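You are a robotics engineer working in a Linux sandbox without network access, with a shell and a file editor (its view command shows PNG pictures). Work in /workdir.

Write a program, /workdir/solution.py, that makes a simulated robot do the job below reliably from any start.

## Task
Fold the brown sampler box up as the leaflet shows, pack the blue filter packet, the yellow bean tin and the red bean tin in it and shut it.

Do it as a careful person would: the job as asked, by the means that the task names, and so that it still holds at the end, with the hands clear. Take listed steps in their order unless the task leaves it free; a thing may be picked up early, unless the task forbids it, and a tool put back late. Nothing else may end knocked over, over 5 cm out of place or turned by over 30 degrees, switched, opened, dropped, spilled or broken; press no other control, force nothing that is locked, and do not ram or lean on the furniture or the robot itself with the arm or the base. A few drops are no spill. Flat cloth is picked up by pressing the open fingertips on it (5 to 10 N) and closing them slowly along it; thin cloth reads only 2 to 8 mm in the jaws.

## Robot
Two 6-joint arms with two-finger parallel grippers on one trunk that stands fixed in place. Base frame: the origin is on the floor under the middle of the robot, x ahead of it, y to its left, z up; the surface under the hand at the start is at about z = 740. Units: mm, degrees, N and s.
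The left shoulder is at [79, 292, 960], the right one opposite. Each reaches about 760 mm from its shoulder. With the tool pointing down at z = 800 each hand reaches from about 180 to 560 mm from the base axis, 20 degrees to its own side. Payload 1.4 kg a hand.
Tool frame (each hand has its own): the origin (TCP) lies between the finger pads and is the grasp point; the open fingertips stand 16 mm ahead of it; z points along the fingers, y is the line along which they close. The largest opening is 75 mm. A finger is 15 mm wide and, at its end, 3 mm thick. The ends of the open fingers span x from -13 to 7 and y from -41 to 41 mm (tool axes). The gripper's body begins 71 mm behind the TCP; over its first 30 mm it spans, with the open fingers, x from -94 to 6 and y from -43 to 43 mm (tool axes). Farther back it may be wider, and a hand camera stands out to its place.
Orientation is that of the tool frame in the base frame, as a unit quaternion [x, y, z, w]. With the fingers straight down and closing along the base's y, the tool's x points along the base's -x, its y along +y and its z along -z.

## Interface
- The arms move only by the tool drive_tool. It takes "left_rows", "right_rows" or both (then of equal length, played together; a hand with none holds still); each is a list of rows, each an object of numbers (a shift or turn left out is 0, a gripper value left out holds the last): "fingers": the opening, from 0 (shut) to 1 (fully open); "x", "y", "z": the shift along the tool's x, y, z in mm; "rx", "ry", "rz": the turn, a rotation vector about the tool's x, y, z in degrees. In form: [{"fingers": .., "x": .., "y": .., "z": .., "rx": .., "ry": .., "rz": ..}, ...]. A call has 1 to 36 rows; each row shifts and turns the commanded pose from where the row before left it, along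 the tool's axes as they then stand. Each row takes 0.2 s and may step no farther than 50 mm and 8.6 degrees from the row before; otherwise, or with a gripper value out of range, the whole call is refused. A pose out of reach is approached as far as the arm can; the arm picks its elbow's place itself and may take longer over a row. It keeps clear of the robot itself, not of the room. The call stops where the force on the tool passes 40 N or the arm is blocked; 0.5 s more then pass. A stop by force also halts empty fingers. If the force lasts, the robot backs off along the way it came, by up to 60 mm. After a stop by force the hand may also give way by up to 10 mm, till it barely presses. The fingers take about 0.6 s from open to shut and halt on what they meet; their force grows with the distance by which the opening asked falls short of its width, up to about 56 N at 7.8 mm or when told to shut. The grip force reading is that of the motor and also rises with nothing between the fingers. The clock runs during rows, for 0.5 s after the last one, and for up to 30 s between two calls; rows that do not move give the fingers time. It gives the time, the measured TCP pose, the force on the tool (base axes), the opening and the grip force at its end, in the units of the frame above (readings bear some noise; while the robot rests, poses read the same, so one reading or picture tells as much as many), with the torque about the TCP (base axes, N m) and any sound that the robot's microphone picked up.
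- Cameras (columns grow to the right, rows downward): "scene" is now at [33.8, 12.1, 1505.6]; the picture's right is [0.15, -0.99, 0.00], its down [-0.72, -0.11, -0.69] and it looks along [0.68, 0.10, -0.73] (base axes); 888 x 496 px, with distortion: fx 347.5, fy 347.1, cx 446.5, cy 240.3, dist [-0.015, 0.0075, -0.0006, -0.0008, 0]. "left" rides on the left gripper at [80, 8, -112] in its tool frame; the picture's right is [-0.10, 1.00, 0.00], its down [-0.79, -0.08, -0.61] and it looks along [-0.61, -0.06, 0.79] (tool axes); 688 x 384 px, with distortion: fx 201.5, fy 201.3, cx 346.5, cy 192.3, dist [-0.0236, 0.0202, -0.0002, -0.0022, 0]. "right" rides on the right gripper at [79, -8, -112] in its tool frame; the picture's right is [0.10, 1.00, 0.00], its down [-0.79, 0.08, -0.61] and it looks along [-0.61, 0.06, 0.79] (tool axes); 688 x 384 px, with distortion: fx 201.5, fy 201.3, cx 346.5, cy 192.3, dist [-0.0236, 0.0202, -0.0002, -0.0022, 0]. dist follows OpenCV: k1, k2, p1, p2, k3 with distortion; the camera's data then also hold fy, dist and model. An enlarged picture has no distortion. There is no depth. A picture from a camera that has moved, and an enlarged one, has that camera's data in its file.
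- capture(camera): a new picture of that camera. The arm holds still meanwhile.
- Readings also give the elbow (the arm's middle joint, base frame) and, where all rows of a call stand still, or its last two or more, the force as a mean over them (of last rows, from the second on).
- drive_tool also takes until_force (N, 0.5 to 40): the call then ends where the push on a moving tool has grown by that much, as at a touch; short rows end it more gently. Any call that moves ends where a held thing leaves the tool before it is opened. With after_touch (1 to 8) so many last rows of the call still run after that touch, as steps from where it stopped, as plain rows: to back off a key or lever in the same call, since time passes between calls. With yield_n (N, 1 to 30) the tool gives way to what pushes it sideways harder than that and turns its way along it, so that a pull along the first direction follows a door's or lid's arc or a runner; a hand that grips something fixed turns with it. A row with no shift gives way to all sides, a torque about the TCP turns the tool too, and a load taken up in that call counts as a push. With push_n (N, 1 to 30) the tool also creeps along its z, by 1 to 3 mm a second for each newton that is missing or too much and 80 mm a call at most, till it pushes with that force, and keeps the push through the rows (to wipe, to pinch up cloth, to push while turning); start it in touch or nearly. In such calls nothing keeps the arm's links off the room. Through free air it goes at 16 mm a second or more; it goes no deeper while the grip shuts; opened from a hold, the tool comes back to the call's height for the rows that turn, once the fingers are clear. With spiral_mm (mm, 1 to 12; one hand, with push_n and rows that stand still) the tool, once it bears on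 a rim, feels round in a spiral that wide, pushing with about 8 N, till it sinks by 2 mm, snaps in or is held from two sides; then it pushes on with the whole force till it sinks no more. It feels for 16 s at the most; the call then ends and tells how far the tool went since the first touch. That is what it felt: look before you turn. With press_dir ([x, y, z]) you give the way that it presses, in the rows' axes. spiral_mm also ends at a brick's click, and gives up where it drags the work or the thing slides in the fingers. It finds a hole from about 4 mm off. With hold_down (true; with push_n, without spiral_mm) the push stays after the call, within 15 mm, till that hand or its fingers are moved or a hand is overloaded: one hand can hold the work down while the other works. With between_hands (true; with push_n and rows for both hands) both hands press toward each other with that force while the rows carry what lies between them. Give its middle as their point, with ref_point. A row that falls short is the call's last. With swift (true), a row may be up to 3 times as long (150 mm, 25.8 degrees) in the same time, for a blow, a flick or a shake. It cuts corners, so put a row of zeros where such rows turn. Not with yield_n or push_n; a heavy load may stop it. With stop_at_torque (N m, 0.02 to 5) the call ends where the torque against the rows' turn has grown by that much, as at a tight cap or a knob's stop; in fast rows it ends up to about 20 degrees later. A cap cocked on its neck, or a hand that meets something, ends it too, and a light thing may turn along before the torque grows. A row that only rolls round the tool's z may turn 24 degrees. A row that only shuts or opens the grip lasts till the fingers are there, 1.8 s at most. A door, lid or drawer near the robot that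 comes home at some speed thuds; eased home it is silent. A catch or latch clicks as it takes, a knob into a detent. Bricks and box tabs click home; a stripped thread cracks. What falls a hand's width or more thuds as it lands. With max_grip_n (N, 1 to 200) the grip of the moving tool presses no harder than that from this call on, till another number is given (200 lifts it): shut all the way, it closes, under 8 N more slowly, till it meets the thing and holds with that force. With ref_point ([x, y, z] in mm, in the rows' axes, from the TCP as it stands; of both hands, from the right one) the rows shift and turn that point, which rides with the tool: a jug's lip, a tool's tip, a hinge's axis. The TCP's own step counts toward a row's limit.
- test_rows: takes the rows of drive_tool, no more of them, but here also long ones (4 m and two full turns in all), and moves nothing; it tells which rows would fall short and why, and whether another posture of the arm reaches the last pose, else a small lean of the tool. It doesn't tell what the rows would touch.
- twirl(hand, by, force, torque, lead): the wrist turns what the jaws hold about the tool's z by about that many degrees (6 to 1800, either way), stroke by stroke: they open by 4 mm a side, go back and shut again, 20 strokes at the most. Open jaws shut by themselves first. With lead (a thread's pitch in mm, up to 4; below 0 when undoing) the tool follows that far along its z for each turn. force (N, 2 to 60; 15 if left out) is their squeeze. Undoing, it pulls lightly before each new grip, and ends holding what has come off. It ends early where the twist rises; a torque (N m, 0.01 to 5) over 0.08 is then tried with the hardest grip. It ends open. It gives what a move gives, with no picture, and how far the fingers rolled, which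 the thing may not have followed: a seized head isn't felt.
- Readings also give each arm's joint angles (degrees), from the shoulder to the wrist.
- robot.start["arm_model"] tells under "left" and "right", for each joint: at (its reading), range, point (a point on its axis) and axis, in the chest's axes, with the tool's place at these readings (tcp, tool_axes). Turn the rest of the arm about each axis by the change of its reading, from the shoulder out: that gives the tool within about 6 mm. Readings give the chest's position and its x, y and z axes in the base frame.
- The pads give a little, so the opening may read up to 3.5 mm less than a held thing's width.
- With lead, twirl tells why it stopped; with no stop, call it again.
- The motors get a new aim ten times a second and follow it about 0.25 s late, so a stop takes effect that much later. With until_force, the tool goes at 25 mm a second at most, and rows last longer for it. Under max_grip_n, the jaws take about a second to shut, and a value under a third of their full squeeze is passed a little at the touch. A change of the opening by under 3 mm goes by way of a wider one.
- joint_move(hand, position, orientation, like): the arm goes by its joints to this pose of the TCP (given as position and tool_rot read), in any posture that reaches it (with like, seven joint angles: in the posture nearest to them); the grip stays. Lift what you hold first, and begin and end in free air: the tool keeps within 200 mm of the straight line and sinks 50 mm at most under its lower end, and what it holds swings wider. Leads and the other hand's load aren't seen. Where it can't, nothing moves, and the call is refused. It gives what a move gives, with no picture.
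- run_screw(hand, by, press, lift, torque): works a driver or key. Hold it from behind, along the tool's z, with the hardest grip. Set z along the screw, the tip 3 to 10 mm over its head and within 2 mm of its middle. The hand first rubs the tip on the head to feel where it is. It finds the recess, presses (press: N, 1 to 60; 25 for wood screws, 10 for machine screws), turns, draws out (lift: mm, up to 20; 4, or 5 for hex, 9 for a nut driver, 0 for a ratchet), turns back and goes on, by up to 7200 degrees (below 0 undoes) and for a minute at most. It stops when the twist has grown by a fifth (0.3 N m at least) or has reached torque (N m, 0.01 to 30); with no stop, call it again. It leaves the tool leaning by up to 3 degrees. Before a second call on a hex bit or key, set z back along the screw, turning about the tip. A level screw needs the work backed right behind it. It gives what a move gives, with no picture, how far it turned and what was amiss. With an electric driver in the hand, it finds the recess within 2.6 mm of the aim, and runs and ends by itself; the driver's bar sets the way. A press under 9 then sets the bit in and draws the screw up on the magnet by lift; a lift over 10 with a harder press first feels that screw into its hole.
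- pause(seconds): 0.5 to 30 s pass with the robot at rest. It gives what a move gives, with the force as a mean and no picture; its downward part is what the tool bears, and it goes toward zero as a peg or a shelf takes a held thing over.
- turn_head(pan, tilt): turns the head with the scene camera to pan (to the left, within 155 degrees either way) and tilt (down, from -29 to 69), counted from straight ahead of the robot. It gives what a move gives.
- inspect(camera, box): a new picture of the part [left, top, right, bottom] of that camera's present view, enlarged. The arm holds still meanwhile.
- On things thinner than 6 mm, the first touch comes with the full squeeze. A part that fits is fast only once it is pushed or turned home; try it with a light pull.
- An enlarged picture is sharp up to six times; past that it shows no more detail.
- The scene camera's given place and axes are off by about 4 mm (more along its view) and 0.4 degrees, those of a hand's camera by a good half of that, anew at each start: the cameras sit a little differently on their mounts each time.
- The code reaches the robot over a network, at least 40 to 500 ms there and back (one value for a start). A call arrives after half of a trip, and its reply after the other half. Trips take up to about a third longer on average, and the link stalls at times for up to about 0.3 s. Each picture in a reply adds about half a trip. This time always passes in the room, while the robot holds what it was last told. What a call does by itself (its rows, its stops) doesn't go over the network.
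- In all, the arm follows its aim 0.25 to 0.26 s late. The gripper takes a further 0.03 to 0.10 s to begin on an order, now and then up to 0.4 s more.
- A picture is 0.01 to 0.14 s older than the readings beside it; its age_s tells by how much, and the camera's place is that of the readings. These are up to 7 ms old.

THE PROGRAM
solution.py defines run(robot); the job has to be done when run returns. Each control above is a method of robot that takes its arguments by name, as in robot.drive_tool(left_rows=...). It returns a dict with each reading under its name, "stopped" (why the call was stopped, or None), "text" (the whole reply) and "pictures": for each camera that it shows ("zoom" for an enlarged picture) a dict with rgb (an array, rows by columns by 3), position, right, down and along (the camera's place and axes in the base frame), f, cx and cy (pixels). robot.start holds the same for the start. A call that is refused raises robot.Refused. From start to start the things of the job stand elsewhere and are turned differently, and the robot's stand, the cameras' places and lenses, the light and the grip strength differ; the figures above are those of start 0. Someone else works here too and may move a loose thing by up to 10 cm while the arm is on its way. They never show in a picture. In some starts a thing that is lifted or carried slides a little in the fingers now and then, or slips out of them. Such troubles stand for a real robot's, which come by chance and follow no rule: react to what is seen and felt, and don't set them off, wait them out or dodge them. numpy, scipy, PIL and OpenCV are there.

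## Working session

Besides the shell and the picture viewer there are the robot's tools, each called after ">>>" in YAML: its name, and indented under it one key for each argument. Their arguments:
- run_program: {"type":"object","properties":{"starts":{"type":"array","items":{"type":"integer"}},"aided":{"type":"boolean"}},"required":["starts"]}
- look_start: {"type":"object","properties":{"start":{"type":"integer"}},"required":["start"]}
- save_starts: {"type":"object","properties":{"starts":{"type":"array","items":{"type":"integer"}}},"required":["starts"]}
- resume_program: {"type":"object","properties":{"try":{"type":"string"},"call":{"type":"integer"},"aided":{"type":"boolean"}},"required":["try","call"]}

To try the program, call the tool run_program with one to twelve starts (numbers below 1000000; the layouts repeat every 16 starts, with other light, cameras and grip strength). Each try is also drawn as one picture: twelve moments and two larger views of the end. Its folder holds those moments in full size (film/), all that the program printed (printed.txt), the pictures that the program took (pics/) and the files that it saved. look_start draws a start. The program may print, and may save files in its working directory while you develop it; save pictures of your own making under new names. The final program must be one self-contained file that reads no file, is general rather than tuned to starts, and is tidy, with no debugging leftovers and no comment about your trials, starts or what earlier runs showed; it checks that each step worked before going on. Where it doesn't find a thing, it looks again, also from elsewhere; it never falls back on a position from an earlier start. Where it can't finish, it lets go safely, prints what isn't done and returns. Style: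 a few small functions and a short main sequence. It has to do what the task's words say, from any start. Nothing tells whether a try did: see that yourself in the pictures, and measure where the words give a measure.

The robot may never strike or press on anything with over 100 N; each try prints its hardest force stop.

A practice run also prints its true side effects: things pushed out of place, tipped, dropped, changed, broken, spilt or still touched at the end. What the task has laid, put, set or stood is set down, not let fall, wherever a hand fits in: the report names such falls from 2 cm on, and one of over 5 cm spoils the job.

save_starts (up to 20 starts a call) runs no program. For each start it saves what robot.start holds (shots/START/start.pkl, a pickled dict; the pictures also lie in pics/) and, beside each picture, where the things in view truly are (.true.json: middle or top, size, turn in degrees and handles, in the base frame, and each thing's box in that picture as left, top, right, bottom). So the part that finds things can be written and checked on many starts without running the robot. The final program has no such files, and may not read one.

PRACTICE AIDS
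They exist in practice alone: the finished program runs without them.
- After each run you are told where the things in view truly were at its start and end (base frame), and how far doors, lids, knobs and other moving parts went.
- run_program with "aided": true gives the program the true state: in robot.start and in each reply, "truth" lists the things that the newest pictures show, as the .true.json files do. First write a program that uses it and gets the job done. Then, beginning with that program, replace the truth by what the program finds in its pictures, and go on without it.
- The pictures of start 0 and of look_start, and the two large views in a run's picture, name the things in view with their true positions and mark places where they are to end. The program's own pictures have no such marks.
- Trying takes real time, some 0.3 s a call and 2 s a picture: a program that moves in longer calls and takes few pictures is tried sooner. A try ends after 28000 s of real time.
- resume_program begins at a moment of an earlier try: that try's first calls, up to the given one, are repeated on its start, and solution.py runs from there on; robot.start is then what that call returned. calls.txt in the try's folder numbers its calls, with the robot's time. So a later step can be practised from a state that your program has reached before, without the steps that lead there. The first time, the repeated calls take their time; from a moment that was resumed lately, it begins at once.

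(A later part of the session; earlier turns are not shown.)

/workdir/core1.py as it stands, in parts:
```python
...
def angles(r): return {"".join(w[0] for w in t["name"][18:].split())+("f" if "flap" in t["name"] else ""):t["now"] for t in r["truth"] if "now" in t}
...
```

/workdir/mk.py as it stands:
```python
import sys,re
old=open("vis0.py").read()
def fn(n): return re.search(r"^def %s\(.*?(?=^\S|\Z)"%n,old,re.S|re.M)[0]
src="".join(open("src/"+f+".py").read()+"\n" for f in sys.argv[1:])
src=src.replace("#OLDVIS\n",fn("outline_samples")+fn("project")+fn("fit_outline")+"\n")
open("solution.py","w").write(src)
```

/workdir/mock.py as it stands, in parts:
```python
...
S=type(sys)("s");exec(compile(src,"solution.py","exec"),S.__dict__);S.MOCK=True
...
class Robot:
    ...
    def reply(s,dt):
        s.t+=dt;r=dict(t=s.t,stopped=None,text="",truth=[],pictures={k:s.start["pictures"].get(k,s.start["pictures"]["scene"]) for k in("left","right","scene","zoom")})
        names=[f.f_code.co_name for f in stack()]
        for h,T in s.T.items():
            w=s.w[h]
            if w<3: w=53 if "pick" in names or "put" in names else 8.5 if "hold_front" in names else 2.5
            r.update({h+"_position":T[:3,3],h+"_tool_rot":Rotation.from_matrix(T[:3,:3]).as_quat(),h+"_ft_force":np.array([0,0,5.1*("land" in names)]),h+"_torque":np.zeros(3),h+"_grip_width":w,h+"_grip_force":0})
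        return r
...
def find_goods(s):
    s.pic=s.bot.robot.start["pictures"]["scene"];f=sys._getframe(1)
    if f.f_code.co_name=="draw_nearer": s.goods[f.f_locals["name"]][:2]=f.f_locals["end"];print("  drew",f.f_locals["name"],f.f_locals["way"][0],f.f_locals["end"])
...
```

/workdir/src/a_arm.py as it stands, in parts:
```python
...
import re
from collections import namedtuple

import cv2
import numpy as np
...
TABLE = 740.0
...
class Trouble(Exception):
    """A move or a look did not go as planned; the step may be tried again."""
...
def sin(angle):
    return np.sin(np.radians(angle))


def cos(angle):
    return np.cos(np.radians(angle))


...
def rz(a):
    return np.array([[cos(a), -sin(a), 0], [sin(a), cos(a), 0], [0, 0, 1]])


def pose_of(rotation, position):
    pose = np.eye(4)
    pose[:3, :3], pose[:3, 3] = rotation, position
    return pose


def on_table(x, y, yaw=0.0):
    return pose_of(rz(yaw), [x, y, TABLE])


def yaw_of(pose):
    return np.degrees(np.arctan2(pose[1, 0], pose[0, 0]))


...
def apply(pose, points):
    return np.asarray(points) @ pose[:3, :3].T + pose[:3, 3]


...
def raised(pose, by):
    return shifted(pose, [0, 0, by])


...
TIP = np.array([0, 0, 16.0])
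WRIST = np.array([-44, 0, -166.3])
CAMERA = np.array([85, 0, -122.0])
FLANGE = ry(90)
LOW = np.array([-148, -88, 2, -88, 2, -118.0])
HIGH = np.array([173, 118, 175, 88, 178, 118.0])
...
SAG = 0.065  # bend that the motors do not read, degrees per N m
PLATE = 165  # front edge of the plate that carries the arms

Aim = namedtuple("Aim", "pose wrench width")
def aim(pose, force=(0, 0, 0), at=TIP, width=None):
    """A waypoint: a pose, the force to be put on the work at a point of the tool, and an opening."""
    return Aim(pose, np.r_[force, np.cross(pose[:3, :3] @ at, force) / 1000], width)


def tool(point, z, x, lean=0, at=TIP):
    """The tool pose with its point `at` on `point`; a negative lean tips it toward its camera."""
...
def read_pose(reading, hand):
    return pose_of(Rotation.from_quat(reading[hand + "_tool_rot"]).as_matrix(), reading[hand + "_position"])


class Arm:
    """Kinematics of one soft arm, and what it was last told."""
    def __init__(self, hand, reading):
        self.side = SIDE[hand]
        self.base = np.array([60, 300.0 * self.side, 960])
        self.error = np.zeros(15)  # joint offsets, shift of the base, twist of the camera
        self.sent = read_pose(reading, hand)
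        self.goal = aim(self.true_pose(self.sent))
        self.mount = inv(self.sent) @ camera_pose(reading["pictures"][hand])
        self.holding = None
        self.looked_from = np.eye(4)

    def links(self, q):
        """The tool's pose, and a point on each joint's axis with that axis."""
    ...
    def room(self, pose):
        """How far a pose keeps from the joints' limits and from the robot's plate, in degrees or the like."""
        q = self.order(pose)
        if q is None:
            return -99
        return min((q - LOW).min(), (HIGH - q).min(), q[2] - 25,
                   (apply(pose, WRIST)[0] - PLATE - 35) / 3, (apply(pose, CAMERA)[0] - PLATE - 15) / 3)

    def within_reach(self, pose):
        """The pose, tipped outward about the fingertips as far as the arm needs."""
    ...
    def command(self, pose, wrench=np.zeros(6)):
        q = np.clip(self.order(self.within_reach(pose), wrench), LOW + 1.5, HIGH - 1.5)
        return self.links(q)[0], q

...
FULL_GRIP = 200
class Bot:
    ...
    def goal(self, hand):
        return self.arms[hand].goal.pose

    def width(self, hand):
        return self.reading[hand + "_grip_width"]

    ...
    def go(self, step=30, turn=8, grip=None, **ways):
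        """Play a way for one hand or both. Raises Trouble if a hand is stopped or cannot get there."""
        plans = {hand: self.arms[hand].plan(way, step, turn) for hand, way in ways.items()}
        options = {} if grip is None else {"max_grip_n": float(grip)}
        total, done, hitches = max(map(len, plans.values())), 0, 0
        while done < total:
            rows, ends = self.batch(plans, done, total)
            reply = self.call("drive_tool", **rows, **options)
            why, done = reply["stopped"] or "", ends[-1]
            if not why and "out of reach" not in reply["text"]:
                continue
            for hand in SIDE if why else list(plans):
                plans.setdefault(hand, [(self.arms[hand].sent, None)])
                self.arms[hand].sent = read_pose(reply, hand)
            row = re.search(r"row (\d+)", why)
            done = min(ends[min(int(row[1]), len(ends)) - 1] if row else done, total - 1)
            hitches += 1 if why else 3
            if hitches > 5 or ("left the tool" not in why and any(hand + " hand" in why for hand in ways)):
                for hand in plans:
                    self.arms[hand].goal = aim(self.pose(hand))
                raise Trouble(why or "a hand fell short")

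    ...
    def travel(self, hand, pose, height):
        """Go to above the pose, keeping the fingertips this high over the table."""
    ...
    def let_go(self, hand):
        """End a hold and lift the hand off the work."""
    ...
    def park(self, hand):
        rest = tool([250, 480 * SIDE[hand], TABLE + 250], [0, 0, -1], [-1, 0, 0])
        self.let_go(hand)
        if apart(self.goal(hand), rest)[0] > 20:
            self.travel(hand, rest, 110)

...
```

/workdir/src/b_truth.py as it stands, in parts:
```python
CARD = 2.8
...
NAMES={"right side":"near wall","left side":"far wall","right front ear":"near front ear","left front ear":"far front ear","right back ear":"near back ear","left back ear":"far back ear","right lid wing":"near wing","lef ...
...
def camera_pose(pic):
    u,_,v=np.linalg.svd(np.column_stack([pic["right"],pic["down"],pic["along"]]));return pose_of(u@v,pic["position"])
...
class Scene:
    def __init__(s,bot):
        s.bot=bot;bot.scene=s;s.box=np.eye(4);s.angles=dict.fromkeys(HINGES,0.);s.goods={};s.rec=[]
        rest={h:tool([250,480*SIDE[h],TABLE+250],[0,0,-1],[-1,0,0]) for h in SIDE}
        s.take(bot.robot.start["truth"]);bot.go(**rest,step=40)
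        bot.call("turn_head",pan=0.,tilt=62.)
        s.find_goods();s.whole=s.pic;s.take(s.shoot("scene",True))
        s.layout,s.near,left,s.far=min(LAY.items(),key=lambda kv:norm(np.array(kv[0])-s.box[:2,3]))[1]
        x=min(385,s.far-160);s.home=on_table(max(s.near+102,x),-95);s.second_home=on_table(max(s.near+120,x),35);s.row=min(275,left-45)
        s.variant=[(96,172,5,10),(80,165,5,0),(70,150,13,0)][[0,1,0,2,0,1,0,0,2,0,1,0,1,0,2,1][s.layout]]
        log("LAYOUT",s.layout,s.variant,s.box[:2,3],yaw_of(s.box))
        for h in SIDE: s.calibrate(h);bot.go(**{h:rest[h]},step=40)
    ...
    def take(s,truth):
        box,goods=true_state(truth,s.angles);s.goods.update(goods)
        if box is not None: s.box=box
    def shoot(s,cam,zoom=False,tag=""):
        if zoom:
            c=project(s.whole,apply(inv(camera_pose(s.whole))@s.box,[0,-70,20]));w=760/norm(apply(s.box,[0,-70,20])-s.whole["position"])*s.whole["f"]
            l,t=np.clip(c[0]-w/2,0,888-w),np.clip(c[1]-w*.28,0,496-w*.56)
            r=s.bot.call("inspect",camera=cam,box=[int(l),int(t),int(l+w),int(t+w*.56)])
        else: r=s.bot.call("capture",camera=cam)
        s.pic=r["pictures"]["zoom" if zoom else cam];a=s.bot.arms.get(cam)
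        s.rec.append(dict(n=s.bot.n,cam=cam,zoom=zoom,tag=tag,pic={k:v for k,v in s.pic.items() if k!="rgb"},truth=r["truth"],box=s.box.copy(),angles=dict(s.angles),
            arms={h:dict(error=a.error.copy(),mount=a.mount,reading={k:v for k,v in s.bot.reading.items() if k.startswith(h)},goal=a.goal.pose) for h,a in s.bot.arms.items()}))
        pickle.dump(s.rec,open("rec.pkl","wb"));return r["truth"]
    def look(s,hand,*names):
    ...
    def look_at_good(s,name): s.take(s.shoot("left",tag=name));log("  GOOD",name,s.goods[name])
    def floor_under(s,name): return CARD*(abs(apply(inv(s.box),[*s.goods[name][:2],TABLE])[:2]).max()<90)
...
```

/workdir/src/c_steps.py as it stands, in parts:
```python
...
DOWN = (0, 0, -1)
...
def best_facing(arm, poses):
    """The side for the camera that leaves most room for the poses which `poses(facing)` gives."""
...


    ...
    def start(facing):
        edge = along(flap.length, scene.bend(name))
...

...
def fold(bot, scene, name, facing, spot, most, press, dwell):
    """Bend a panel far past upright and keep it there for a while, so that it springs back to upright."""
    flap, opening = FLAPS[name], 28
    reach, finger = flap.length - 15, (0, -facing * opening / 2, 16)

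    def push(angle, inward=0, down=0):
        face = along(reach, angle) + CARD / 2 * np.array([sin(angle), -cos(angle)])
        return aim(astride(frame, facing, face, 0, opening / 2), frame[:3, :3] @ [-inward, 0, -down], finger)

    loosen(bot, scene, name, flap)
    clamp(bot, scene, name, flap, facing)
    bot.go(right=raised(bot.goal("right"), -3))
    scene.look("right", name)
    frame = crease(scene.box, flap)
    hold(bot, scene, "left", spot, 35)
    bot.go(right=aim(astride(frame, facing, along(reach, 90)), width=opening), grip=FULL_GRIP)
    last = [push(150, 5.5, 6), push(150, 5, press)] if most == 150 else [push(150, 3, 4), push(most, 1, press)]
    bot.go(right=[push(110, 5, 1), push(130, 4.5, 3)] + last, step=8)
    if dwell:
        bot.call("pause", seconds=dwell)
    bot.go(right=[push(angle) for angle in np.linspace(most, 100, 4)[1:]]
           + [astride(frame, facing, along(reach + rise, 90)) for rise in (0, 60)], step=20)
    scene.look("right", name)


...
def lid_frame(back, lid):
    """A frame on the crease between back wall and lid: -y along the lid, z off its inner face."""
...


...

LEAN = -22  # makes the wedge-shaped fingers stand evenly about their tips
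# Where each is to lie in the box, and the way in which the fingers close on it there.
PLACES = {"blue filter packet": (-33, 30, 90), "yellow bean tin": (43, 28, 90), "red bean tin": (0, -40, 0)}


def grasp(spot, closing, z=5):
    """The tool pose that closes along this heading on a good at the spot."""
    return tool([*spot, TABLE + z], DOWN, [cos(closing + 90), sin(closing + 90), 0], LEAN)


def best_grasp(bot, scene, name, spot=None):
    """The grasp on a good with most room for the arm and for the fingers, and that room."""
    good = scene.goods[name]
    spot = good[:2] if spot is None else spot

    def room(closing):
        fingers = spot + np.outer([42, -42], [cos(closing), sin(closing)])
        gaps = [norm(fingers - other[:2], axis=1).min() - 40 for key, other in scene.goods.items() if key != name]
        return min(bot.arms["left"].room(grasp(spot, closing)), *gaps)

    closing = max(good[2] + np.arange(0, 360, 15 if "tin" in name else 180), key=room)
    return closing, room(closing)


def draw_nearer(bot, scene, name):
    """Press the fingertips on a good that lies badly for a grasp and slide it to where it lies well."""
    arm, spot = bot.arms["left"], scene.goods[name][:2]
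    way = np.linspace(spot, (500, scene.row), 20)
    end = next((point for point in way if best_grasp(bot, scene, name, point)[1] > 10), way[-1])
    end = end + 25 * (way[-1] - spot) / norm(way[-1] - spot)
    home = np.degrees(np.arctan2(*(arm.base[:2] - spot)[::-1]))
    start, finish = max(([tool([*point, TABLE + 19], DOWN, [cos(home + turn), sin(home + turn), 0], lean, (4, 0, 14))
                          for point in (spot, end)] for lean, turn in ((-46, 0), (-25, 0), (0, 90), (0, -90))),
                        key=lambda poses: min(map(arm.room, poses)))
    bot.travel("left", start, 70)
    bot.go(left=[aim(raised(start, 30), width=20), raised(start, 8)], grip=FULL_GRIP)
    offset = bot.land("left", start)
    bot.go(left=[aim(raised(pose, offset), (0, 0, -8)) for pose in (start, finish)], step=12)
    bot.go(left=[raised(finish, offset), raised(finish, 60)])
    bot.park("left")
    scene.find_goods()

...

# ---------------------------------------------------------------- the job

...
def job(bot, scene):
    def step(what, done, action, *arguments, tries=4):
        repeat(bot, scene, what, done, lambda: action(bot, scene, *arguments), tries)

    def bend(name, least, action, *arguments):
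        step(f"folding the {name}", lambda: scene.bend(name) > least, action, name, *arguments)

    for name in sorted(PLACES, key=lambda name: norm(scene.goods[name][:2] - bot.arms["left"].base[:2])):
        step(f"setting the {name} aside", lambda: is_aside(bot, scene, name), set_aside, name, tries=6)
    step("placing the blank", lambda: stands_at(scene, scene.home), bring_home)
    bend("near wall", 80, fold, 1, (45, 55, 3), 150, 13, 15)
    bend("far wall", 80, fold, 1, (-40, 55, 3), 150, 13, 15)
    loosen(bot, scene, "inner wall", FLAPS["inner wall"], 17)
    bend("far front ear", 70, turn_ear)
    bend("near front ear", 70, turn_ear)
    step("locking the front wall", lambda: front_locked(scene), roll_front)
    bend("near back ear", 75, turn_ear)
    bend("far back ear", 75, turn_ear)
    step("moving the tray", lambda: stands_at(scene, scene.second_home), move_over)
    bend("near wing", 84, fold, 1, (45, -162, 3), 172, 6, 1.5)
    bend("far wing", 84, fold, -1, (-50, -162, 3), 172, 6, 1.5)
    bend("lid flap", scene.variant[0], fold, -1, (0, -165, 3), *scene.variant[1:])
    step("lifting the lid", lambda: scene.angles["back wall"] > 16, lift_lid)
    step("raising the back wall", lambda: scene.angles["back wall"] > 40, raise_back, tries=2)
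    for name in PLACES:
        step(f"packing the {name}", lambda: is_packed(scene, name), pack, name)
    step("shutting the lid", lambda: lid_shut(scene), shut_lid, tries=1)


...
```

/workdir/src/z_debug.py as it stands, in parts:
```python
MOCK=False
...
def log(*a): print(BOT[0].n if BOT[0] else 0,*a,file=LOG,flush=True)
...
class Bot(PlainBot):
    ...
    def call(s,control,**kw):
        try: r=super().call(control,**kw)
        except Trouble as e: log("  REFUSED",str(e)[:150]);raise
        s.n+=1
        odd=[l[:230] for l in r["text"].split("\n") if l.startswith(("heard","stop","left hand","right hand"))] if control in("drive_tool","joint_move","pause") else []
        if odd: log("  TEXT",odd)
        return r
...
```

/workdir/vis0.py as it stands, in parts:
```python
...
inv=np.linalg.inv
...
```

```bash
cd /workdir; cat > tmp/near.py <<'E'
import pickle,sys,numpy as np
sys.path.insert(0,'.')
src=open('src/a_arm.py').read()+"\nCARD=2.8\ndef camera_pose(pic):\n    u,_,v=np.linalg.svd(np.column_stack([pic['right'],pic['down'],pic['along']]));return pose_of(u@v,pic['position'])\n"
exec(src)
np.set_printoptions(precision=1,suppress=True,linewidth=200)
for s,name,z in((9,'red bean tin',44),(10,'yellow bean tin',30)):
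    rec=pickle.load(open(f'runs/051_start{s}/rec.pkl','rb'))
    r=[r for r in rec if r['tag']==name][0]
    G=r['arms']['left']['goal'];G=raised(G,740+z-apply(G,TIP)[2])
    st=pickle.load(open(f'shots/{s}/start.pkl','rb'));a=Arm('left',st);a.error=r['arms']['left']['error']
    P,q=a.command(G);_,pts,_=a.links(q)
    print(s,'axes',P[:3,:3].T,'tip',apply(P,TIP),'wrist',apply(P,WRIST),'cam',apply(P,CAMERA),'body',apply(P,[[-94,43,-86],[-94,-43,-86],[6,43,-86],[6,-43,-86]]),'q',q,'pts',pts,sep='\n')
E
python3 tmp/near.py; ls runs/051_start9/pics | head -3; ls runs/051_start9/film
```

```text
9
axes
[[ 0.6  0.7 -0.4]
 [ 0.7 -0.7 -0.1]
 [-0.3 -0.3 -0.9]]
tip
[220.2 170.2 785.7]
wrist
[252.1 190.1 969.4]
cam
[314.1 267.1 875.5]
body
[[229.  104.6 915. ]
 [165.2 162.  919.9]
 [288.  173.8 873.3]
 [224.1 231.2 878.2]]
q
[  29.8    7.6  141.4   39.7   66.6 -103.2]
pts
[[  60.   300.   960. ]
 [  77.4  290.1  960. ]
 [ 107.6  272.8 1221.7]
 [ 261.7  184.6 1042.6]
 [ 252.1  190.1  969.4]
 [ 252.1  190.1  969.4]]
10
axes
[[ 0.6  0.7 -0.4]
 [ 0.8 -0.6 -0. ]
 [-0.2 -0.3 -0.9]]
tip
[236.4 118.8 773.8]
wrist
[254.5 137.4 959.5]
cam
[317.7 219.8 871.1]
body
[[240.6  51.7 902.5]
 [173.1 104.9 903.7]
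 [297.8 125.1 865.9]
 [230.2 178.3 867.1]]
q
[ 39.9  13.3 137.1  29.8  68.5 -88.2]
pts
[[  60.   300.   960. ]
 [  75.3  287.2  960. ]
 [ 121.8  248.3 1217. ]
 [ 254.6  137.3 1033.5]
 [ 254.5  137.4  959.5]
 [ 254.5  137.4  959.5]]
000_left.json
000_left.png
000_right.json
00_0s.png
01_19s.png
02_32s.png
03_49s.png
04_68s.png
05_84s.png
06_100s.png
07_110s.png
08_128s.png
09_142s.png
10_152s.png
11_163s.png
```

```bash
cd /workdir; python3 - <<'E'
import re
s=open('src/c_steps.py').read()
a=s.index("LEAN = -22  #");b=s.index("# ---------------------------------------------------------------- the job")
new='''# Where each is to lie in the box, and the way in which the fingers close on it there.
PLACES = {"blue filter packet": (-33, 30, 90), "yellow bean tin": (43, 28, 90), "red bean tin": (0, -40, 0)}


def grip_on(lean, tilt=0, offset=0):
    """The tool's pose on a good, in a frame under the good whose x is the way in which the fingers close."""
    height = 5 + max(0, -lean - 45) + abs(tilt) / 4
    return tool([0, offset, height], [sin(tilt), 0, -cos(tilt)], [0, 1, 0], lean)


PLAIN_GRIP = grip_on(-22)  # the wedge-shaped fingers stand evenly about their tips


def all_grips(name):
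    """Ways to take a good that lies very near or very far, the plainest first."""
    choices = product((-22, -32, -40, -46, -50, -5, 10, 25), (0, -4, 4, -8, 8), (0, 4 if "tin" in name else 18))
    return [grip_on(*choice) for choice in sorted(choices, key=lambda c: abs(c[0] + 22) + 3 * abs(c[1]) + c[2])]


def room_at(bot, scene, name, pose):
    """The room that the left arm has in this pose, and that its fingers and camera have among the other goods."""
    parts = apply(pose, [[0, 42, 16], [0, -42, 16], CAMERA])
    gaps = [(norm(parts - [*other[:2], TABLE + 10], axis=1) - [40, 40, 65]).min()
            for key, other in scene.goods.items() if key != name]
    return min(bot.arms["left"].room(pose), *gaps)


def best_grasp(bot, scene, name, grips):
    """The good's frame and the first of the grips that there is room for, or None."""
    x, y, yaw = scene.goods[name]
    places = [on_table(x, y, yaw + turn) for turn in range(0, 360, 15 if "tin" in name else 180)]
    for grip in grips:
        place = max(places, key=lambda place: room_at(bot, scene, name, place @ grip))
        if room_at(bot, scene, name, place @ grip) > 3:
            return place, grip
    return None


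def draw_nearer(bot, scene, name):
    """Hook the shut fingers behind the near end of a good that lies badly for a grasp, and pull it round."""
    arm, (x, y, yaw) = bot.arms["left"], scene.goods[name]
    heading = np.degrees(np.arctan2(y - arm.base[1], x - arm.base[0]))
    yaw = heading + (50 if "tin" in name else (yaw - heading + 90) % 180 - 90)
    end = 0 if "tin" in name else 18 * np.sign(heading - yaw)
    points = apply(on_table(x, y, yaw), [[across, end, 7] for across in (52, 20, -15)])

    def poses(facing):
        return [arm.within_reach(tool(point, DOWN, rz(heading) @ [0, facing, 0], -22)) for point in points]

    way = poses(best_facing(arm, poses))
    bot.travel("left", way[0], 70)
    bot.go(left=[aim(raised(way[0], 30), width=0), *way, raised(way[-1], 60)], step=12, grip=FULL_GRIP)
    bot.park("left")
    scene.find_goods()


def pick(bot, scene, name, grips):
    """Lift a good with the left hand; gives the grip that it took."""
    bot.let_go("left")
    for _ in range(3):
        place, grip = best_grasp(bot, scene, name, grips) or (None, None)
        if place is None:
            raise Trouble(f"the {name} is out of reach")
        bot.travel("left", place @ grip, 75)
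        bot.go(left=75, grip=FULL_GRIP)
        scene.look_at_good(name)
        x, y, yaw = scene.goods[name]
        if norm(place[:2, 3] - [x, y]) < 15:
            break
    turn = 0 if "tin" in name else (yaw - yaw_of(place) + 90) % 180 - 90
    pose = raised(on_table(x, y, yaw_of(place) + turn) @ grip, scene.floor_under(name))
    bot.go(left=[raised(pose, 30), pose], step=15)
    bot.go(left=0, grip=20)
    bot.go(left=raised(pose, 30), step=15)
    check_held(bot, name)
    return grip


def check_held(bot, name):
    if not 44 < bot.width("left") < 60:
        raise Trouble(f"the {name} is not in the fingers")


def put(bot, scene, name, place, grip, height):
    """Carry the held good at this height to the place, set it down and let go."""
    pose, start = place @ grip, bot.goal("left")
    bot.go(left=[raised(start, max(0, pose[2, 3] + height - start[2, 3])), raised(pose, height)], step=25)
    check_held(bot, name)
    bot.go(left=[raised(pose, 10), raised(pose, -2)], step=10)
    opening = bot.width("left") + 11
    bot.go(left=[opening, opening, raised(pose, 80)], step=20, grip=FULL_GRIP)
    scene.goods[name] = np.r_[place[:2, 3], yaw_of(place)]
    scene.look_at_good(name)


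def is_aside(bot, scene, name):
    return scene.goods[name][1] > scene.row - 20 and best_grasp(bot, scene, name, [PLAIN_GRIP]) is not None


def set_aside(bot, scene, name):
    """Move a good out of the way of the folding, to a free place on the left that is in easy reach."""
    if best_grasp(bot, scene, name, all_grips(name)) is None:
        return draw_nearer(bot, scene, name)
    grip = pick(bot, scene, name, all_grips(name))
    others = np.array([good[:2] for key, good in scene.goods.items() if key != name])
    now = yaw_of(bot.goal("left") @ inv(grip))
    places = [on_table(x, scene.row, now + turn) for x in range(int(max(scene.near + 48, 320)), 600, 10)
              if norm(others - [x, scene.row], axis=1).min() > 88 for turn in sorted(range(-150, 151, 15), key=abs)]
    place = max(places, key=lambda place: min(8, room_at(bot, scene, name, place @ grip),
                                              room_at(bot, scene, name, place @ PLAIN_GRIP)))
    put(bot, scene, name, place, grip, 30)


def is_packed(scene, name):
    x, y, _ = apply(inv(scene.box), [*scene.goods[name][:2], TABLE])
    return np.hypot(x - PLACES[name][0], y - PLACES[name][1]) < 12


def pack(bot, scene, name):
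    bot.park("right")
    if best_grasp(bot, scene, name, [PLAIN_GRIP]) is None:
        return set_aside(bot, scene, name)
    pick(bot, scene, name, [PLAIN_GRIP])
    x, y, closing = PLACES[name]
    put(bot, scene, name, scene.box @ pose_of(rz(closing), [x, y, CARD]), PLAIN_GRIP, 68)


'''
s=s[:a]+new+s[b:]
s=s.replace('''    last = [push(150, 5.5, 6), push(150, 5, press)] if most == 150 else [push(150, 3, 4), push(most, 1, press)]''',
'''    last = [push(most, 5.5, 6), push(most, 5, press)] if most <= 150 else [push(150, 3, 4), push(most, 1, press)]''')
s=s.replace('''    bend("near wing", 84, fold, 1, (45, -162, 3), 172, 6, 1.5)
    bend("far wing", 84, fold, -1, (-50, -162, 3), 172, 6, 1.5)
    bend("lid flap", scene.variant[0], fold, -1, (0, -165, 3), *scene.variant[1:])''',
'''    bend("near wing", scene.wings[0], fold, 1, (45, -162, 3), *scene.wings[1:])
    bend("far wing", scene.wings[0], fold, -1, (-50, -162, 3), *scene.wings[1:])
    bend("lid flap", scene.variant[0], fold, -1, (0, -165, 3), *scene.variant[1:])''')
s=s.replace('scene.angles["back wall"] > 16, lift_lid','scene.angles["back wall"] > 12, lift_lid').replace('scene.angles["back wall"] > 40, raise_back','scene.angles["back wall"] > 32, raise_back')
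open('src/c_steps.py','w').write(s)

s=open('src/a_arm.py').read()
s=s.replace("from collections import namedtuple\n","from collections import namedtuple\nfrom itertools import product\n")
s=s.replace("CAMERA = np.array([85, 0, -122.0])\n","CAMERA = np.array([85, 0, -122.0])\nCORNERS = np.array([[x, y, -86.0] for x in (-94, 6) for y in (-43, 43)])  # of the gripper's body\n")
s=s.replace('''        return min((q - LOW).min(), (HIGH - q).min(), q[2] - 25,
                   (apply(pose, WRIST)[0] - PLATE - 35) / 3, (apply(pose, CAMERA)[0] - PLATE - 15) / 3)''',
'''        ahead = apply(pose, [WRIST, CAMERA, *CORNERS])[:, 0] - PLATE - [35, 20, 15, 15, 15, 15]
        return min((q - LOW).min(), (HIGH - q).min(), q[2] - 25, ahead.min() / 3)''')
open('src/a_arm.py','w').write(s)

s=open('src/b_truth.py').read()
s=s.replace('''        s.variant=[(96,172,5,10),(80,165,5,0),(70,150,13,0)][[0,1,0,2,0,1,0,0,2,0,1,0,1,0,2,1][s.layout]]
''','''        F={102:(94,172,5,10),82:(76,165,5,0),75:(66,150,5,0),67:(55,132,4,0)};W={90:(84,172,6,1.5),82:(76,165,5,0),75:(66,150,5,0)}
        w,f=[(90,102),(90,82),(90,67),(90,102),(82,102),(82,75),(82,75),0,(75,75),(90,75),(82,102),(90,82),(90,67),(90,75),(90,102),(82,75)][s.layout]
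        s.wings,s.variant=W[w],F[f]
''').replace('log("LAYOUT",s.layout,s.variant,','log("LAYOUT",s.layout,w,f,')
s=s.replace('''        if box is not None: s.box=box
''','''        if box is not None: s.box=box
        T={NAMES.get(t["name"][18:],t["name"][18:]):t for t in truth}
        D={n:d for n,d in (("lid",0),("near wing",86.9),("far wing",86.9),("lid flap",171.9)) if n in T}
        if D and not MOCK and not("back wall" in T and "lid" in T):
            def res(x):
                r=[(apply(lid_frame(*x),[0,-d,0])-apply(inv(s.box),T[n]["pivot"]))[1:]*[.3,1] for n,d in D.items()]
                r+=[[(abs(sin(x.sum()))-abs(T[n]["axis"][2]))*150,(abs(cos(x.sum()))-norm(T[n]["axis"][:2]))*150] for n in D if "wing" in n]
                return np.r_[np.ravel(r),[(x[i]-s.angles[n])*(10 if n in T else .01) for i,n in enumerate(("back wall","lid"))]]
            x=min((least_squares(res,x0) for x0 in ([10,0.],[80,30.],[85,80.])),key=lambda r:r.cost).x
            s.angles["back wall"],s.angles["lid"]=x
''')
open('src/b_truth.py','w').write(s)
s=open('src/z_debug.py').read()
s=s.replace('("heard","stop","left hand","right hand")','("heard","stopped","left hand","right hand")')
open('src/z_debug.py','w').write(s)
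E
cat mock.py
```

```text
import sys,pickle,os,json,glob,numpy as np
os.makedirs("tmp/mock",exist_ok=True);src=open("solution.py").read();os.chdir("tmp/mock")
S=type(sys)("s");exec(compile(src,"solution.py","exec"),S.__dict__);S.MOCK=True
globals().update({k:v for k,v in S.__dict__.items() if not k.startswith("__")})
def stack(): 
    f=sys._getframe();o=[]
    while f: o.append(f);f=f.f_back
    return o
class Robot:
    class Refused(Exception): pass
    def __init__(s,n):
        s.start=pickle.load(open(f"../../shots/{n}/start.pkl","rb"));s.T={h:read_pose(s.start,h) for h in SIDE};s.t=0;s.w={h:75 for h in SIDE};s.worst={}
        s.start["truth"]=[t for f in glob.glob(f"../../shots/{n}/pics/*.true.json") for t in (lambda d:d if isinstance(d,list) else d["things"])(json.load(open(f)))]
    def reply(s,dt):
        s.t+=dt;r=dict(t=s.t,stopped=None,text="",truth=[],pictures={k:s.start["pictures"].get(k,s.start["pictures"]["scene"]) for k in("left","right","scene","zoom")})
        names=[f.f_code.co_name for f in stack()]
        for h,T in s.T.items():
            w=s.w[h]
            if w<3: w=53 if "pick" in names or "put" in names else 8.5 if "hold_front" in names else 2.5
            r.update({h+"_position":T[:3,3],h+"_tool_rot":Rotation.from_matrix(T[:3,:3]).as_quat(),h+"_ft_force":np.array([0,0,5.1*("land" in names)]),h+"_torque":np.zeros(3),h+"_grip_width":w,h+"_grip_force":0})
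        return r
    def note(s,hands):
        fr=[f for f in stack() if f.f_code.co_name=="bend" or f.f_code.co_name=="step"]
        who=next(f.f_code.co_name for f in stack()[3:] if f.f_code.co_name not in("call","go","land","lift","travel","hover"))
        key=((fr[0].f_locals.get("what") if fr else ""),who);b=S.BOT[0]
        d=norm(apply(s.T["left"],WRIST)-apply(s.T["right"],WRIST));o=s.worst.setdefault(key,[999,99,0,0,999])
        o[0]=min(o[0],d)
        for h in hands:
            q=b.arms[h].joints(s.T[h]);m=np.minimum(q-LOW,HIGH-q)
            if m.min()<o[1]: o[1]=m.min();o[2]=m.argmin()+1
            o[4]=min(o[4],apply(s.T[h],WRIST)[0]-30,apply(s.T[h],CAMERA)[0]-13 if apply(s.T[h],CAMERA)[2]<930 else 999)
        o[3]=max(o[3],TIPPED[0]);TIPPED[0]=0
    def drive_tool(s,max_grip_n=None,**kw):
        for i in range(len(list(kw.values())[0])):
            for k,rows in kw.items():
                r=rows[i];h=k[:-5];v=np.array([r[c] for c in("x","y","z","rx","ry","rz")]);assert norm(v[:3])<=50 and norm(v[3:])<=8.6 and len(rows)<=36
                s.T[h]=s.T[h]@twist(v);s.w[h]=r.get("fingers",s.w[h]/75)*75
            s.note([k[:-5] for k in kw])
        return s.reply(.2*len(rows)+.8)
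    def joint_move(s,hand,position,orientation,like): s.T[hand]=pose_of(Rotation.from_quat(orientation).as_matrix(),position);s.note([hand]);return s.reply(2)
    def pause(s,seconds): return s.reply(seconds)
    def capture(s,**k): return s.reply(.3)
    inspect=turn_head=capture
TIPPED=[0];wr=S.Arm.within_reach
def within(s,p): o=wr(s,p);TIPPED[0]=max(TIPPED[0],apart(o,p)[1]*(apply(p,TIP)[2]<800 or "lid" in str([f.f_code.co_name for f in stack()[:8]]))*(sys._getframe(1).f_code.co_name=="command"));return o
S.Arm.within_reach=within
def look(s,hand,*names):
    f=sys._getframe(1).f_code.co_name;a=s.angles;s.bot.arms[hand].looked_from=s.bot.goal(hand)
    if f=="pinch": a[names[0]]+=13
    if f=="bring_home": a[names[0]]=44
    if f=="fold": a[names[0]]=100 if "flap" in names[0] else 88
    if f=="turn_ear": a[names[0]]=88
    if f=="roll_front": a.update({"front wall":90,"wall top":81,"inner wall":98} if a["front wall"]>20 else {"front wall":51,"wall top":36,"inner wall":65})
    if f=="lift_lid": a["back wall"]=24
    if f=="raise_back": a["back wall"]=50;a["lid flap"]=85
    if f=="shut_lid" and hand=="right": a["back wall"]=a["lid"]=90
def find_goods(s):
    s.pic=s.bot.robot.start["pictures"]["scene"];f=sys._getframe(1)
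    if f.f_code.co_name=="draw_nearer": s.goods[f.f_locals["name"]][:2]=f.f_locals["end"];print("  drew",f.f_locals["name"],f.f_locals["way"][0],f.f_locals["end"])
S.Scene.look=look;S.Scene.find_goods=find_goods;S.Scene.look_at_good=lambda s,n:None;S.Scene.shoot=lambda *a,**k:[]
for n in sys.argv[1:]:
    r=Robot(n);print("START",n);S.run(r);print("  t %.0f calls %d"%(r.t,S.BOT[0].n))
    for k,o in r.worst.items():
        if o[0]<150 or o[1]<3 or o[3]>4 or o[4]<165: print("  ",k,"wrists %.0f joint %.0f (J%d) tipped %.0f minx %.0f"%tuple(o))
```

```bash
cd /workdir; sed -i 's/18 \* np.sign(heading - yaw)/18 * np.sign(yaw - heading)/' src/c_steps.py
python3 - <<'E'
s=open('mock.py').read()
a=s.index('    if f.f_code.co_name=="draw_nearer"');b=s.index("S.Scene.look=look")
s=s[:a]+'''    if f.f_code.co_name=="draw_nearer":
        L=f.f_locals;g=s.goods[L["name"]];print("  drew",L["name"],g,[round(np.degrees(np.arccos(-w[2,2]))) for w in L["way"]],[round(L["arm"].room(w)) for w in L["way"]]);g[:2]-=20*np.array([cos(L["yaw"]),sin(L["yaw"])]);g[2]=L["yaw"]+35*np.sign(L["end"])
pk=S.put
def put(bot,scene,name,place,grip,height):
    if height<50: print("  put",name[:3],"from",scene.goods[name],"grip z",grip[:3,2].round(2),apply(grip,TIP).round(),"yaw %.0f"%yaw_of(bot.goal("left")@inv(grip)),"to",place[:2,3],"%.0f"%yaw_of(place),"room %.0f"%bot.arms["left"].room(place@grip))
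    pk(bot,scene,name,place,grip,height)
S.put=put
'''+s[b:]
open('mock.py','w').write(s)
E
python3 mk.py a_arm b_truth c_steps z_debug; time python3 mock.py 0 1 2 4 6 8 9 10 11 14 2>&1 | grep -v -e 'folding' -e locking -e lid | cut -c1-200
```

```text
START 0
  put yel from [403. 151.  87.] grip z [ 0.  -0.4 -0.9] [0. 0. 5.] yaw 12 to [353. 275.] 12 room 41
  put blu from [ 612.  196. -138.] grip z [ 0.  -0.4 -0.9] [0. 0. 5.] yaw 42 to [443. 275.] 42 room 57
  put red from [701.  77. -99.] grip z [ 0.  -0.7 -0.7] [0. 0. 6.] yaw 66 to [533. 275.] 66 room 56
  t 764 calls 356
START 1
  put yel from [ 377.  123. -130.] grip z [ 0.  -0.4 -0.9] [0. 0. 5.] yaw 5 to [353. 275.] 5 room 33
  put blu from [ 517.  203. -158.] grip z [ 0.  -0.4 -0.9] [0. 0. 5.] yaw 22 to [443. 275.] 22 room 51
  put red from [ 712.  174. -141.] grip z [ 0.  -0.6 -0.8] [0. 4. 5.] yaw 84 to [533. 275.] 69 room 60
  t 753 calls 355
START 2
  put yel from [298.  60. 102.] grip z [ 0.  -0.4 -0.9] [0. 0. 5.] yaw -3 to [320. 275.] -3 room 24
  put red from [442. 153. -61.] grip z [ 0.  -0.4 -0.9] [0. 0. 5.] yaw 14 to [410. 275.] 14 room 43
  put blu from [563.  48. -23.] grip z [ 0.1 -0.4 -0.9] [0. 0. 7.] yaw -23 to [500. 275.] -8 room 19
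  t 754 calls 355
START 4
  put yel from [498. 206.  37.] grip z [ 0.  -0.4 -0.9] [0. 0. 5.] yaw 112 to [343. 275.] 112 room 12
  put blu from [604. 277.   0.] grip z [ 0.1 -0.4 -0.9] [0. 0. 6.] yaw -0 to [433. 275.] -0 room 28
  put red from [ 607.  127. -106.] grip z [ 0.  -0.4 -0.9] [0. 0. 5.] yaw 74 to [523. 275.] 74 room 69
  t 760 calls 354
START 6
  put yel from [262.  92. 103.] grip z [ 0.  -0.4 -0.9] [0. 0. 5.] yaw -2 to [320. 275.] -2 room 25
  put red from [ 657.   79. -140.] grip z [ 0.  -0.6 -0.8] [0. 0. 5.] yaw 55 to [410. 275.] 55 room 33
  drew blue filter packet [647. -15.  -3.] [47, 40, 34] [5, 4, 6]
  put blu from [627. -14.  32.] grip z [ 0.  -0.7 -0.7] [0. 0. 6.] yaw 32 to [500. 275.] 32 room 47
  t 761 calls 357
START 8
  put red from [432. 173. 125.] grip z [ 0.  -0.4 -0.9] [0. 0. 5.] yaw 35 to [353. 275.] 35 room 31
  put yel from [ 563.  219. -133.] grip z [ 0.  -0.4 -0.9] [0. 0. 5.] yaw 77 to [443. 275.] 77 room 44
  put blu from [680. 117.  70.] grip z [ 0.  -0.6 -0.8] [0. 0. 5.] yaw 70 to [533. 275.] 70 room 61
  t 751 calls 353
START 9
  put blu from [ 227.  332. -118.] grip z [ 0.   0.4 -0.9] [0. 0. 5.] yaw 62 to [320. 275.] 47 room 35
  put red from [225. 161.  45.] grip z [-0.1 -0.4 -0.9] [0. 0. 7.] yaw -0 to [410. 275.] -0 room 28
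  put yel from [ 529.  209. -116.] grip z [ 0.  -0.4 -0.9] [0. 0. 5.] yaw 109 to [500. 275.] 109 room 64
  t 752 calls 355
START 10
  put yel from [235. 114.  67.] grip z [-0.1 -0.4 -0.9] [0. 0. 6.] yaw -8 to [320. 250.] -8 room 25
  put blu from [ 545.  106. -144.] grip z [ 0.  -0.4 -0.9] [0. 0. 5.] yaw 36 to [410. 250.] 36 room 49
  put red from [478. -42. 164.] grip z [ 0.  -0.4 -0.9] [0. 0. 5.] yaw 44 to [500. 250.] 44 room 66
  t 762 calls 354
START 11
  put red from [ 691.  287. -110.] grip z [ 0.  -0.5 -0.8] [0. 4. 5.] yaw 85 to [343. 275.] 55 room 12
  drew blue filter packet [741. 184. 130.] [51, 44, 39] [6, 4, 8]
  put blu from [728.1 199.3 -85. ] grip z [ 0.  -0.7 -0.7] [0. 0. 6.] yaw 95 to [553. 275.] 110 room 62
  t 751 calls 351
   ('placing the blank', 'pinch') wrists 492 joint 3 (J4) tipped 10 minx 353
   ('placing the blank', 'clamp') wrists 489 joint 1 (J6) tipped 0 minx 323
START 14
  put yel from [ 466.  166. -119.] grip z [ 0.  -0.4 -0.9] [0. 0. 5.] yaw 46 to [320. 275.] 46 room 14
  put red from [603. 188. -15.] grip z [ 0.  -0.4 -0.9] [0. 0. 5.] yaw 75 to [410. 275.] 75 room 33
  put blu from [635.  81.  16.] grip z [ 0.  -0.7 -0.7] [0. 0. 6.] yaw 16 to [500. 275.] 16 room 37
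  t 764 calls 356
real	1m50.477s
user	1m43.449s
sys	0m0.594s
```

```bash
cd /workdir; python3 - <<'E'
s=open('src/a_arm.py').read()
s=s.replace("PLATE = 165  # front edge of the plate that carries the arms\n","")
s=s.replace("        self.holding = None\n","        self.plate = 165  # front edge of the plate that carries the arms\n        self.holding = None\n",1)
s=s.replace("[:, 0] - PLATE - [35","[:, 0] - self.plate - [35")
s=s.replace('''                self.arms[hand].sent = read_pose(reply, hand)
            row =''','''                self.arms[hand].sent = read_pose(reply, hand)
                self.arms[hand].plate += 4 * ("robot's body" in reply["text"])
            row =''')
open('src/a_arm.py','w').write(s)
s=open('src/b_truth.py').read()
s=s.replace("(90,75),(90,102),(82,75)][s.layout]","(90,75),(90,75),(82,75)][s.layout]")
open('src/b_truth.py','w').write(s)
E
grep -n PLATE src/*.py; python3 mk.py a_arm b_truth c_steps z_debug; python3 mock.py 12 | cut -c1-150
```

```text
START 12
  put yel from [374. 129.  44.] grip z [ 0.  -0.4 -0.9] [0. 0. 5.] yaw 134 to [343. 275.] 134 room 21
  put red from [466. 146.  13.] grip z [ 0.  -0.4 -0.9] [0. 0. 5.] yaw 13 to [433. 275.] 13 room 42
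  put blu from [542.  58.  -2.] grip z [ 0.  -0.4 -0.9] [0. 0. 5.] yaw -2 to [523. 275.] -2 room 26
  t 753 calls 355
   ('folding the far wall', 'clamp') wrists 646 joint 2 (J4) tipped 3 minx 454
   ('folding the far wing', 'clamp') wrists 721 joint 2 (J4) tipped 0 minx 468
```

>>> run_program:
  starts: [0,1,2,3,4,6,8,9,10,11,12,14]
  aided: true

```text
start 0: the program ran to its end; ended at 1190 s after 652 calls; force stops 2, the hardest at 40 N; side effects: none; picture: runs/052_start0/film.png
truly, at the start (base frame, mm): brown sampler box middle [498.0, -94.0, 741.0], turned 160.0 degrees; blue filter packet middle [612.0, 196.0, 749.0], turned -138.0 degrees; brown sampler box inside top [497.0, -96.0, 743.0], turned 160.0 degrees; yellow bean tin middle [403.0, 151.0, 750.0], turned 87.0 degrees; red bean tin middle [701.0, 77.0, 750.0], turned -99.0 degrees; brown sampler box right back ear middle [352.0, -167.0, 741.0], turned to 0.0 degrees (shut 90.0, open 0.0); brown sampler box right side middle [391.0, -56.0, 741.0], turned to 0.0 degrees (shut 90.0, open 0.0); brown sampler box right front ear middle [431.0, 55.0, 741.0], turned to -0.0 degrees (shut 90.0, open 0.0); brown sampler box back wall middle [458.0, -205.0, 741.0], turned to -0.0 degrees (shut 90.0, open 0.0); brown sampler box right lid wing middle [322.0, -281.0, 741.0], turned to 0.0 degrees (shut 90.0, open 0.0); brown sampler box inner wall middle [558.0, 73.0, 741.0], turned to -0.0 degrees (shut 90.0, open 0.0); brown sampler box wall top middle [548.0, 46.0, 741.0], turned to -0.0 degrees (shut 90.0, open 0.0); brown sampler box front wall middle [538.0, 17.0, 741.0], turned to -0.0 degrees (shut 90.0, open 0.0); brown sampler box lid middle [420.0, -312.0, 741.0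], turned to 0.0 degrees (shut 90.0, open 0.0); brown sampler box left back ear middle [565.0, -243.0, 741.0], turned to 0.0 degrees (shut 90.0, open 0.0); brown sampler box left side middle [605.0, -132.0, 741.0], turned to 0.0 degrees (shut 90.0, open 0.0)
truly, at the end (base frame, mm): brown sampler box middle [427.0, 31.0, 741.0], turned -177.0 degrees; blue filter packet middle [392.0, 64.0, 752.0], turned -87.0 degrees; brown sampler box inside top [427.0, 29.0, 743.0], turned -177.0 degrees; yellow bean tin middle [467.0, 64.0, 753.0], turned 168.0 degrees; red bean tin middle [427.0, -6.0, 753.0], turned 170.0 degrees; brown sampler box right lid wing middle [352.0, -92.0, 866.0], turned to 89.6 degrees (shut 90.0, open 0.0); brown sampler box lid flap middle [434.0, -91.0, 944.0], turned to 100.3 degrees (shut 90.0, open 0.0); brown sampler box lid middle [435.0, -107.0, 861.0], turned to 48.1 degrees (shut 90.0, open 0.0)
truly, parts that move: brown sampler box right back ear turns from 90 (shut) to 0 (open) degrees: 0 at the start, -6.5 to 142.5 on the way, 85.4 at the end; brown sampler box right side turns from 90 (shut) to 0 (open) degrees: 0 at the start, 0 to 137.8 on the way, 89.4 at the end; brown sampler box right front ear turns from 90 (shut) to 0 (open) degrees: -0 at the start, -6.5 to 170 on the way, 89.6 at the end; brown sampler box back wall turns from 90 (shut) to 0 (open) degrees: -0 at the start, -1.1 to 90.5 on the way, 84.7 at the end; brown sampler box right lid wing turns from 90 (shut) to 0 (open) degrees: 0 at the start, 0 to 165.9 on the way, 89.6 at the end; brown sampler box inner wall turns from 90 (shut) to 0 (open) degrees: -0 at the start, -0.1 to 108.2 on the way, 95.4 at the end; brown sampler box wall top turns from 90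 (shut) to 0 (open) degrees: -0 at the start, -0.1 to 145.7 on the way, 83.8 at the end; brown sampler box front wall turns from 90 (shut) to 0 (open) degrees: -0 at the start, -0.3 to 103.8 on the way, 89.5 at the end
Not done: shutting the lid

start 1: the program ran to its end; ended at 898 s after 570 calls; force stops 1, the hardest at 40 N; side effects: none; picture: runs/052_start1/film.png
truly, at the start (base frame, mm): brown sampler box middle [494.0, -131.0, 741.0], turned 155.0 degrees; blue filter packet middle [517.0, 203.0, 749.0], turned -158.0 degrees; brown sampler box inside top [494.0, -133.0, 743.0], turned 155.0 degrees; yellow bean tin middle [377.0, 123.0, 750.0], turned -130.0 degrees; red bean tin middle [712.0, 174.0, 750.0], turned -141.0 degrees; brown sampler box right side middle [392.0, -84.0, 741.0], turned to 0.0 degrees (shut 90.0, open 0.0); brown sampler box right back ear middle [343.0, -191.0, 741.0], turned to 0.0 degrees (shut 90.0, open 0.0); brown sampler box right front ear middle [441.0, 23.0, 741.0], turned to -0.0 degrees (shut 90.0, open 0.0); brown sampler box back wall middle [445.0, -239.0, 741.0], turned to -0.0 degrees (shut 90.0, open 0.0); brown sampler box right lid wing middle [303.0, -301.0, 741.0], turned to 0.0 degrees (shut 90.0, open 0.0); brown sampler box front wall middle [544.0, -24.0, 741.0], turned to -0.0 degrees (shut 90.0, open 0.0); brown sampler box wall top middle [557.0, 3.0, 741.0], turned to -0.0 degrees (shut 90.0, open 0.0); brown sampler box lid middle [398.0, -341.0, 741.0], turned to 0.0 degrees (shut 90.0, open 0.0); brown sampler box inner wall middle [569.0, 30.0, 741.0], turned to -0.0 degrees (shut 90.0, open 0.0); brown sampler box left side middle [597.0, -179.0, 741.0], turned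 to -0.0 degrees (shut 90.0, open 0.0); brown sampler box left back ear middle [548.0, -285.0, 741.0], turned to 0.0 degrees (shut 90.0, open 0.0)
truly, at the end (base frame, mm): brown sampler box middle [425.0, 32.0, 741.0], turned 179.0 degrees; blue filter packet middle [443.0, 276.0, 749.0], turned -157.0 degrees; brown sampler box inside top [425.0, 30.0, 743.0], turned 179.0 degrees; yellow bean tin middle [352.0, 274.0, 750.0], turned -130.0 degrees; red bean tin middle [533.0, 274.0, 750.0], turned -156.0 degrees; brown sampler box lid flap middle [419.0, -249.0, 867.0], turned to 77.0 degrees (shut 90.0, open 0.0); brown sampler box right lid wing middle [339.0, -174.0, 818.0], turned to 90.0 degrees (shut 90.0, open 0.0); brown sampler box lid middle [420.0, -184.0, 799.0], turned to 22.4 degrees (shut 90.0, open 0.0); brown sampler box left lid wing middle [502.0, -178.0, 818.0], turned to 92.2 degrees (shut 90.0, open 0.0)
truly, parts that move: brown sampler box right side turns from 90 (shut) to 0 (open) degrees: 0 at the start, 0 to 146.2 on the way, 88.6 at the end; brown sampler box right back ear turns from 90 (shut) to 0 (open) degrees: 0 at the start, -27.7 to 134.1 on the way, 75.6 at the end; brown sampler box right front ear turns from 90 (shut) to 0 (open) degrees: -0 at the start, -27.8 to 145 on the way, 89.9 at the end; brown sampler box back wall turns from 90 (shut) to 0 (open) degrees: -0 at the start, -0.6 to 10.7 on the way, 10.7 at the end; brown sampler box right lid wing turns from 90 (shut) to 0 (open) degrees: 0 at the start, 0 to 166.5 on the way, 90 at the end; brown sampler box front wall turns from 90 (shut) to 0 (open) degrees: -0 at the start, -0.3 to 90.9 on the way, 89.6 at the end; brown sampler box wall top turns from 90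 (shut) to 0 (open) degrees: -0 at the start, -0.1 to 97 on the way, 79.9 at the end; brown sampler box lid turns from 90 (shut) to 0 (open) degrees: 0 at the start, -0.6 to 34.5 on the way, 22.4 at the end
Not done: raising the back wall

start 2: the program ran to its end; ended at 678 s after 347 calls; force stops 2, the hardest at 42 N; side effects: none; picture: runs/052_start2/film.png
truly, at the start (base frame, mm): brown sampler box middle [390.0, -216.0, 741.0], turned -175.0 degrees; blue filter packet middle [563.0, 48.0, 749.0], turned -23.0 degrees; brown sampler box inside top [390.0, -217.0, 743.0], turned -175.0 degrees; yellow bean tin middle [298.0, 60.0, 750.0], turned 102.0 degrees; red bean tin middle [442.0, 153.0, 750.0], turned -61.0 degrees; brown sampler box right side middle [277.0, -225.0, 741.0], turned to 0.0 degrees (shut 90.0, open 0.0); brown sampler box right front ear middle [268.0, -108.0, 741.0], turned to -0.0 degrees (shut 90.0, open 0.0); brown sampler box inner wall middle [376.0, -39.0, 741.0], turned to -0.0 degrees (shut 90.0, open 0.0); brown sampler box front wall middle [380.0, -98.0, 741.0], turned to -0.0 degrees (shut 90.0, open 0.0); brown sampler box wall top middle [378.0, -68.0, 741.0], turned to -0.0 degrees (shut 90.0, open 0.0); brown sampler box right back ear middle [287.0, -342.0, 741.0], turned to 0.0 degrees (shut 90.0, open 0.0); brown sampler box back wall middle [400.0, -334.0, 741.0], turned to -0.0 degrees (shut 90.0, open 0.0); brown sampler box left side middle [503.0, -207.0, 741.0], turned to 0.0 degrees (shut 90.0, open 0.0); brown sampler box left front ear middle [493.0, -89.0, 741.0], turned to -0.0 degrees (shut 90.0, open 0.0); brown sampler box left back ear middle [512.0, -324.0, 741.0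], turned to 0.0 degrees (shut 90.0, open 0.0); brown sampler box right lid wing middle [307.0, -458.0, 741.0], turned to 0.0 degrees (shut 90.0, open 0.0)
truly, at the end (base frame, mm): brown sampler box middle [397.0, -137.0, 741.0], turned -179.0 degrees; blue filter packet middle [512.0, 276.0, 749.0], turned -23.0 degrees; brown sampler box inside top [397.0, -138.0, 743.0], turned -179.0 degrees; yellow bean tin middle [325.0, 277.0, 750.0], turned 102.0 degrees; red bean tin middle [422.0, 278.0, 750.0], turned -61.0 degrees; brown sampler box right lid wing middle [298.0, -373.0, 742.0], turned to 0.5 degrees (shut 90.0, open 0.0); brown sampler box lid flap middle [402.0, -476.0, 742.0], turned to 0.0 degrees (shut 90.0, open 0.0); brown sampler box lid middle [401.0, -368.0, 742.0], turned to -0.1 degrees (shut 90.0, open 0.0); brown sampler box right back ear middle [309.0, -255.0, 768.0], turned to -0.5 degrees (shut 90.0, open 0.0); brown sampler box back wall middle [399.0, -255.0, 742.0], turned to 0.1 degrees (shut 90.0, open 0.0); brown sampler box left lid wing middle [503.0, -370.0, 742.0], turned to 0.5 degrees (shut 90.0, open 0.0); brown sampler box left back ear middle [493.0, -252.0, 768.0], turned to -13.2 degrees (shut 90.0, open 0.0); brown sampler box right side middle [307.0, -138.0, 768.0], turned to 82.2 degrees (shut 90.0, open 0.0)
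truly, parts that move: brown sampler box right side turns from 90 (shut) to 0 (open) degrees: 0 at the start, 0 to 137.9 on the way, 82.2 at the end; brown sampler box right front ear turns from 90 (shut) to 0 (open) degrees: -0 at the start, -6.7 to 140.9 on the way, 83.9 at the end; brown sampler box inner wall turns from 90 (shut) to 0 (open) degrees: -0 at the start, -0.1 to 122.1 on the way, 71.8 at the end; brown sampler box front wall turns from 90 (shut) to 0 (open) degrees: -0 at the start, -0.7 to 91.6 on the way, 52 at the end; brown sampler box wall top turns from 90 (shut) to 0 (open) degrees: -0 at the start, -0 to 58.2 on the way, 32 at the end; brown sampler box right back ear turns from 90 (shut) to 0 (open) degrees: 0 at the start, -6.6 to 0.2 on the way, -0.5 at the end; brown sampler box back wall turns from 90 (shut) to 0 (open) degrees: -0 at the start, -0.5 to 0.8 on the way, 0.1 at the end; brown sampler box left side turns from 90 (shut) to 0 (open) degrees: 0 at the start, 0 to 147 on the way, 87.9 at the end
Not done: locking the front wall

start 3: the program ran to its end; ended at 883 s after 550 calls; force stops 1, the hardest at 44 N; side effects: none; picture: runs/052_start3/film.png
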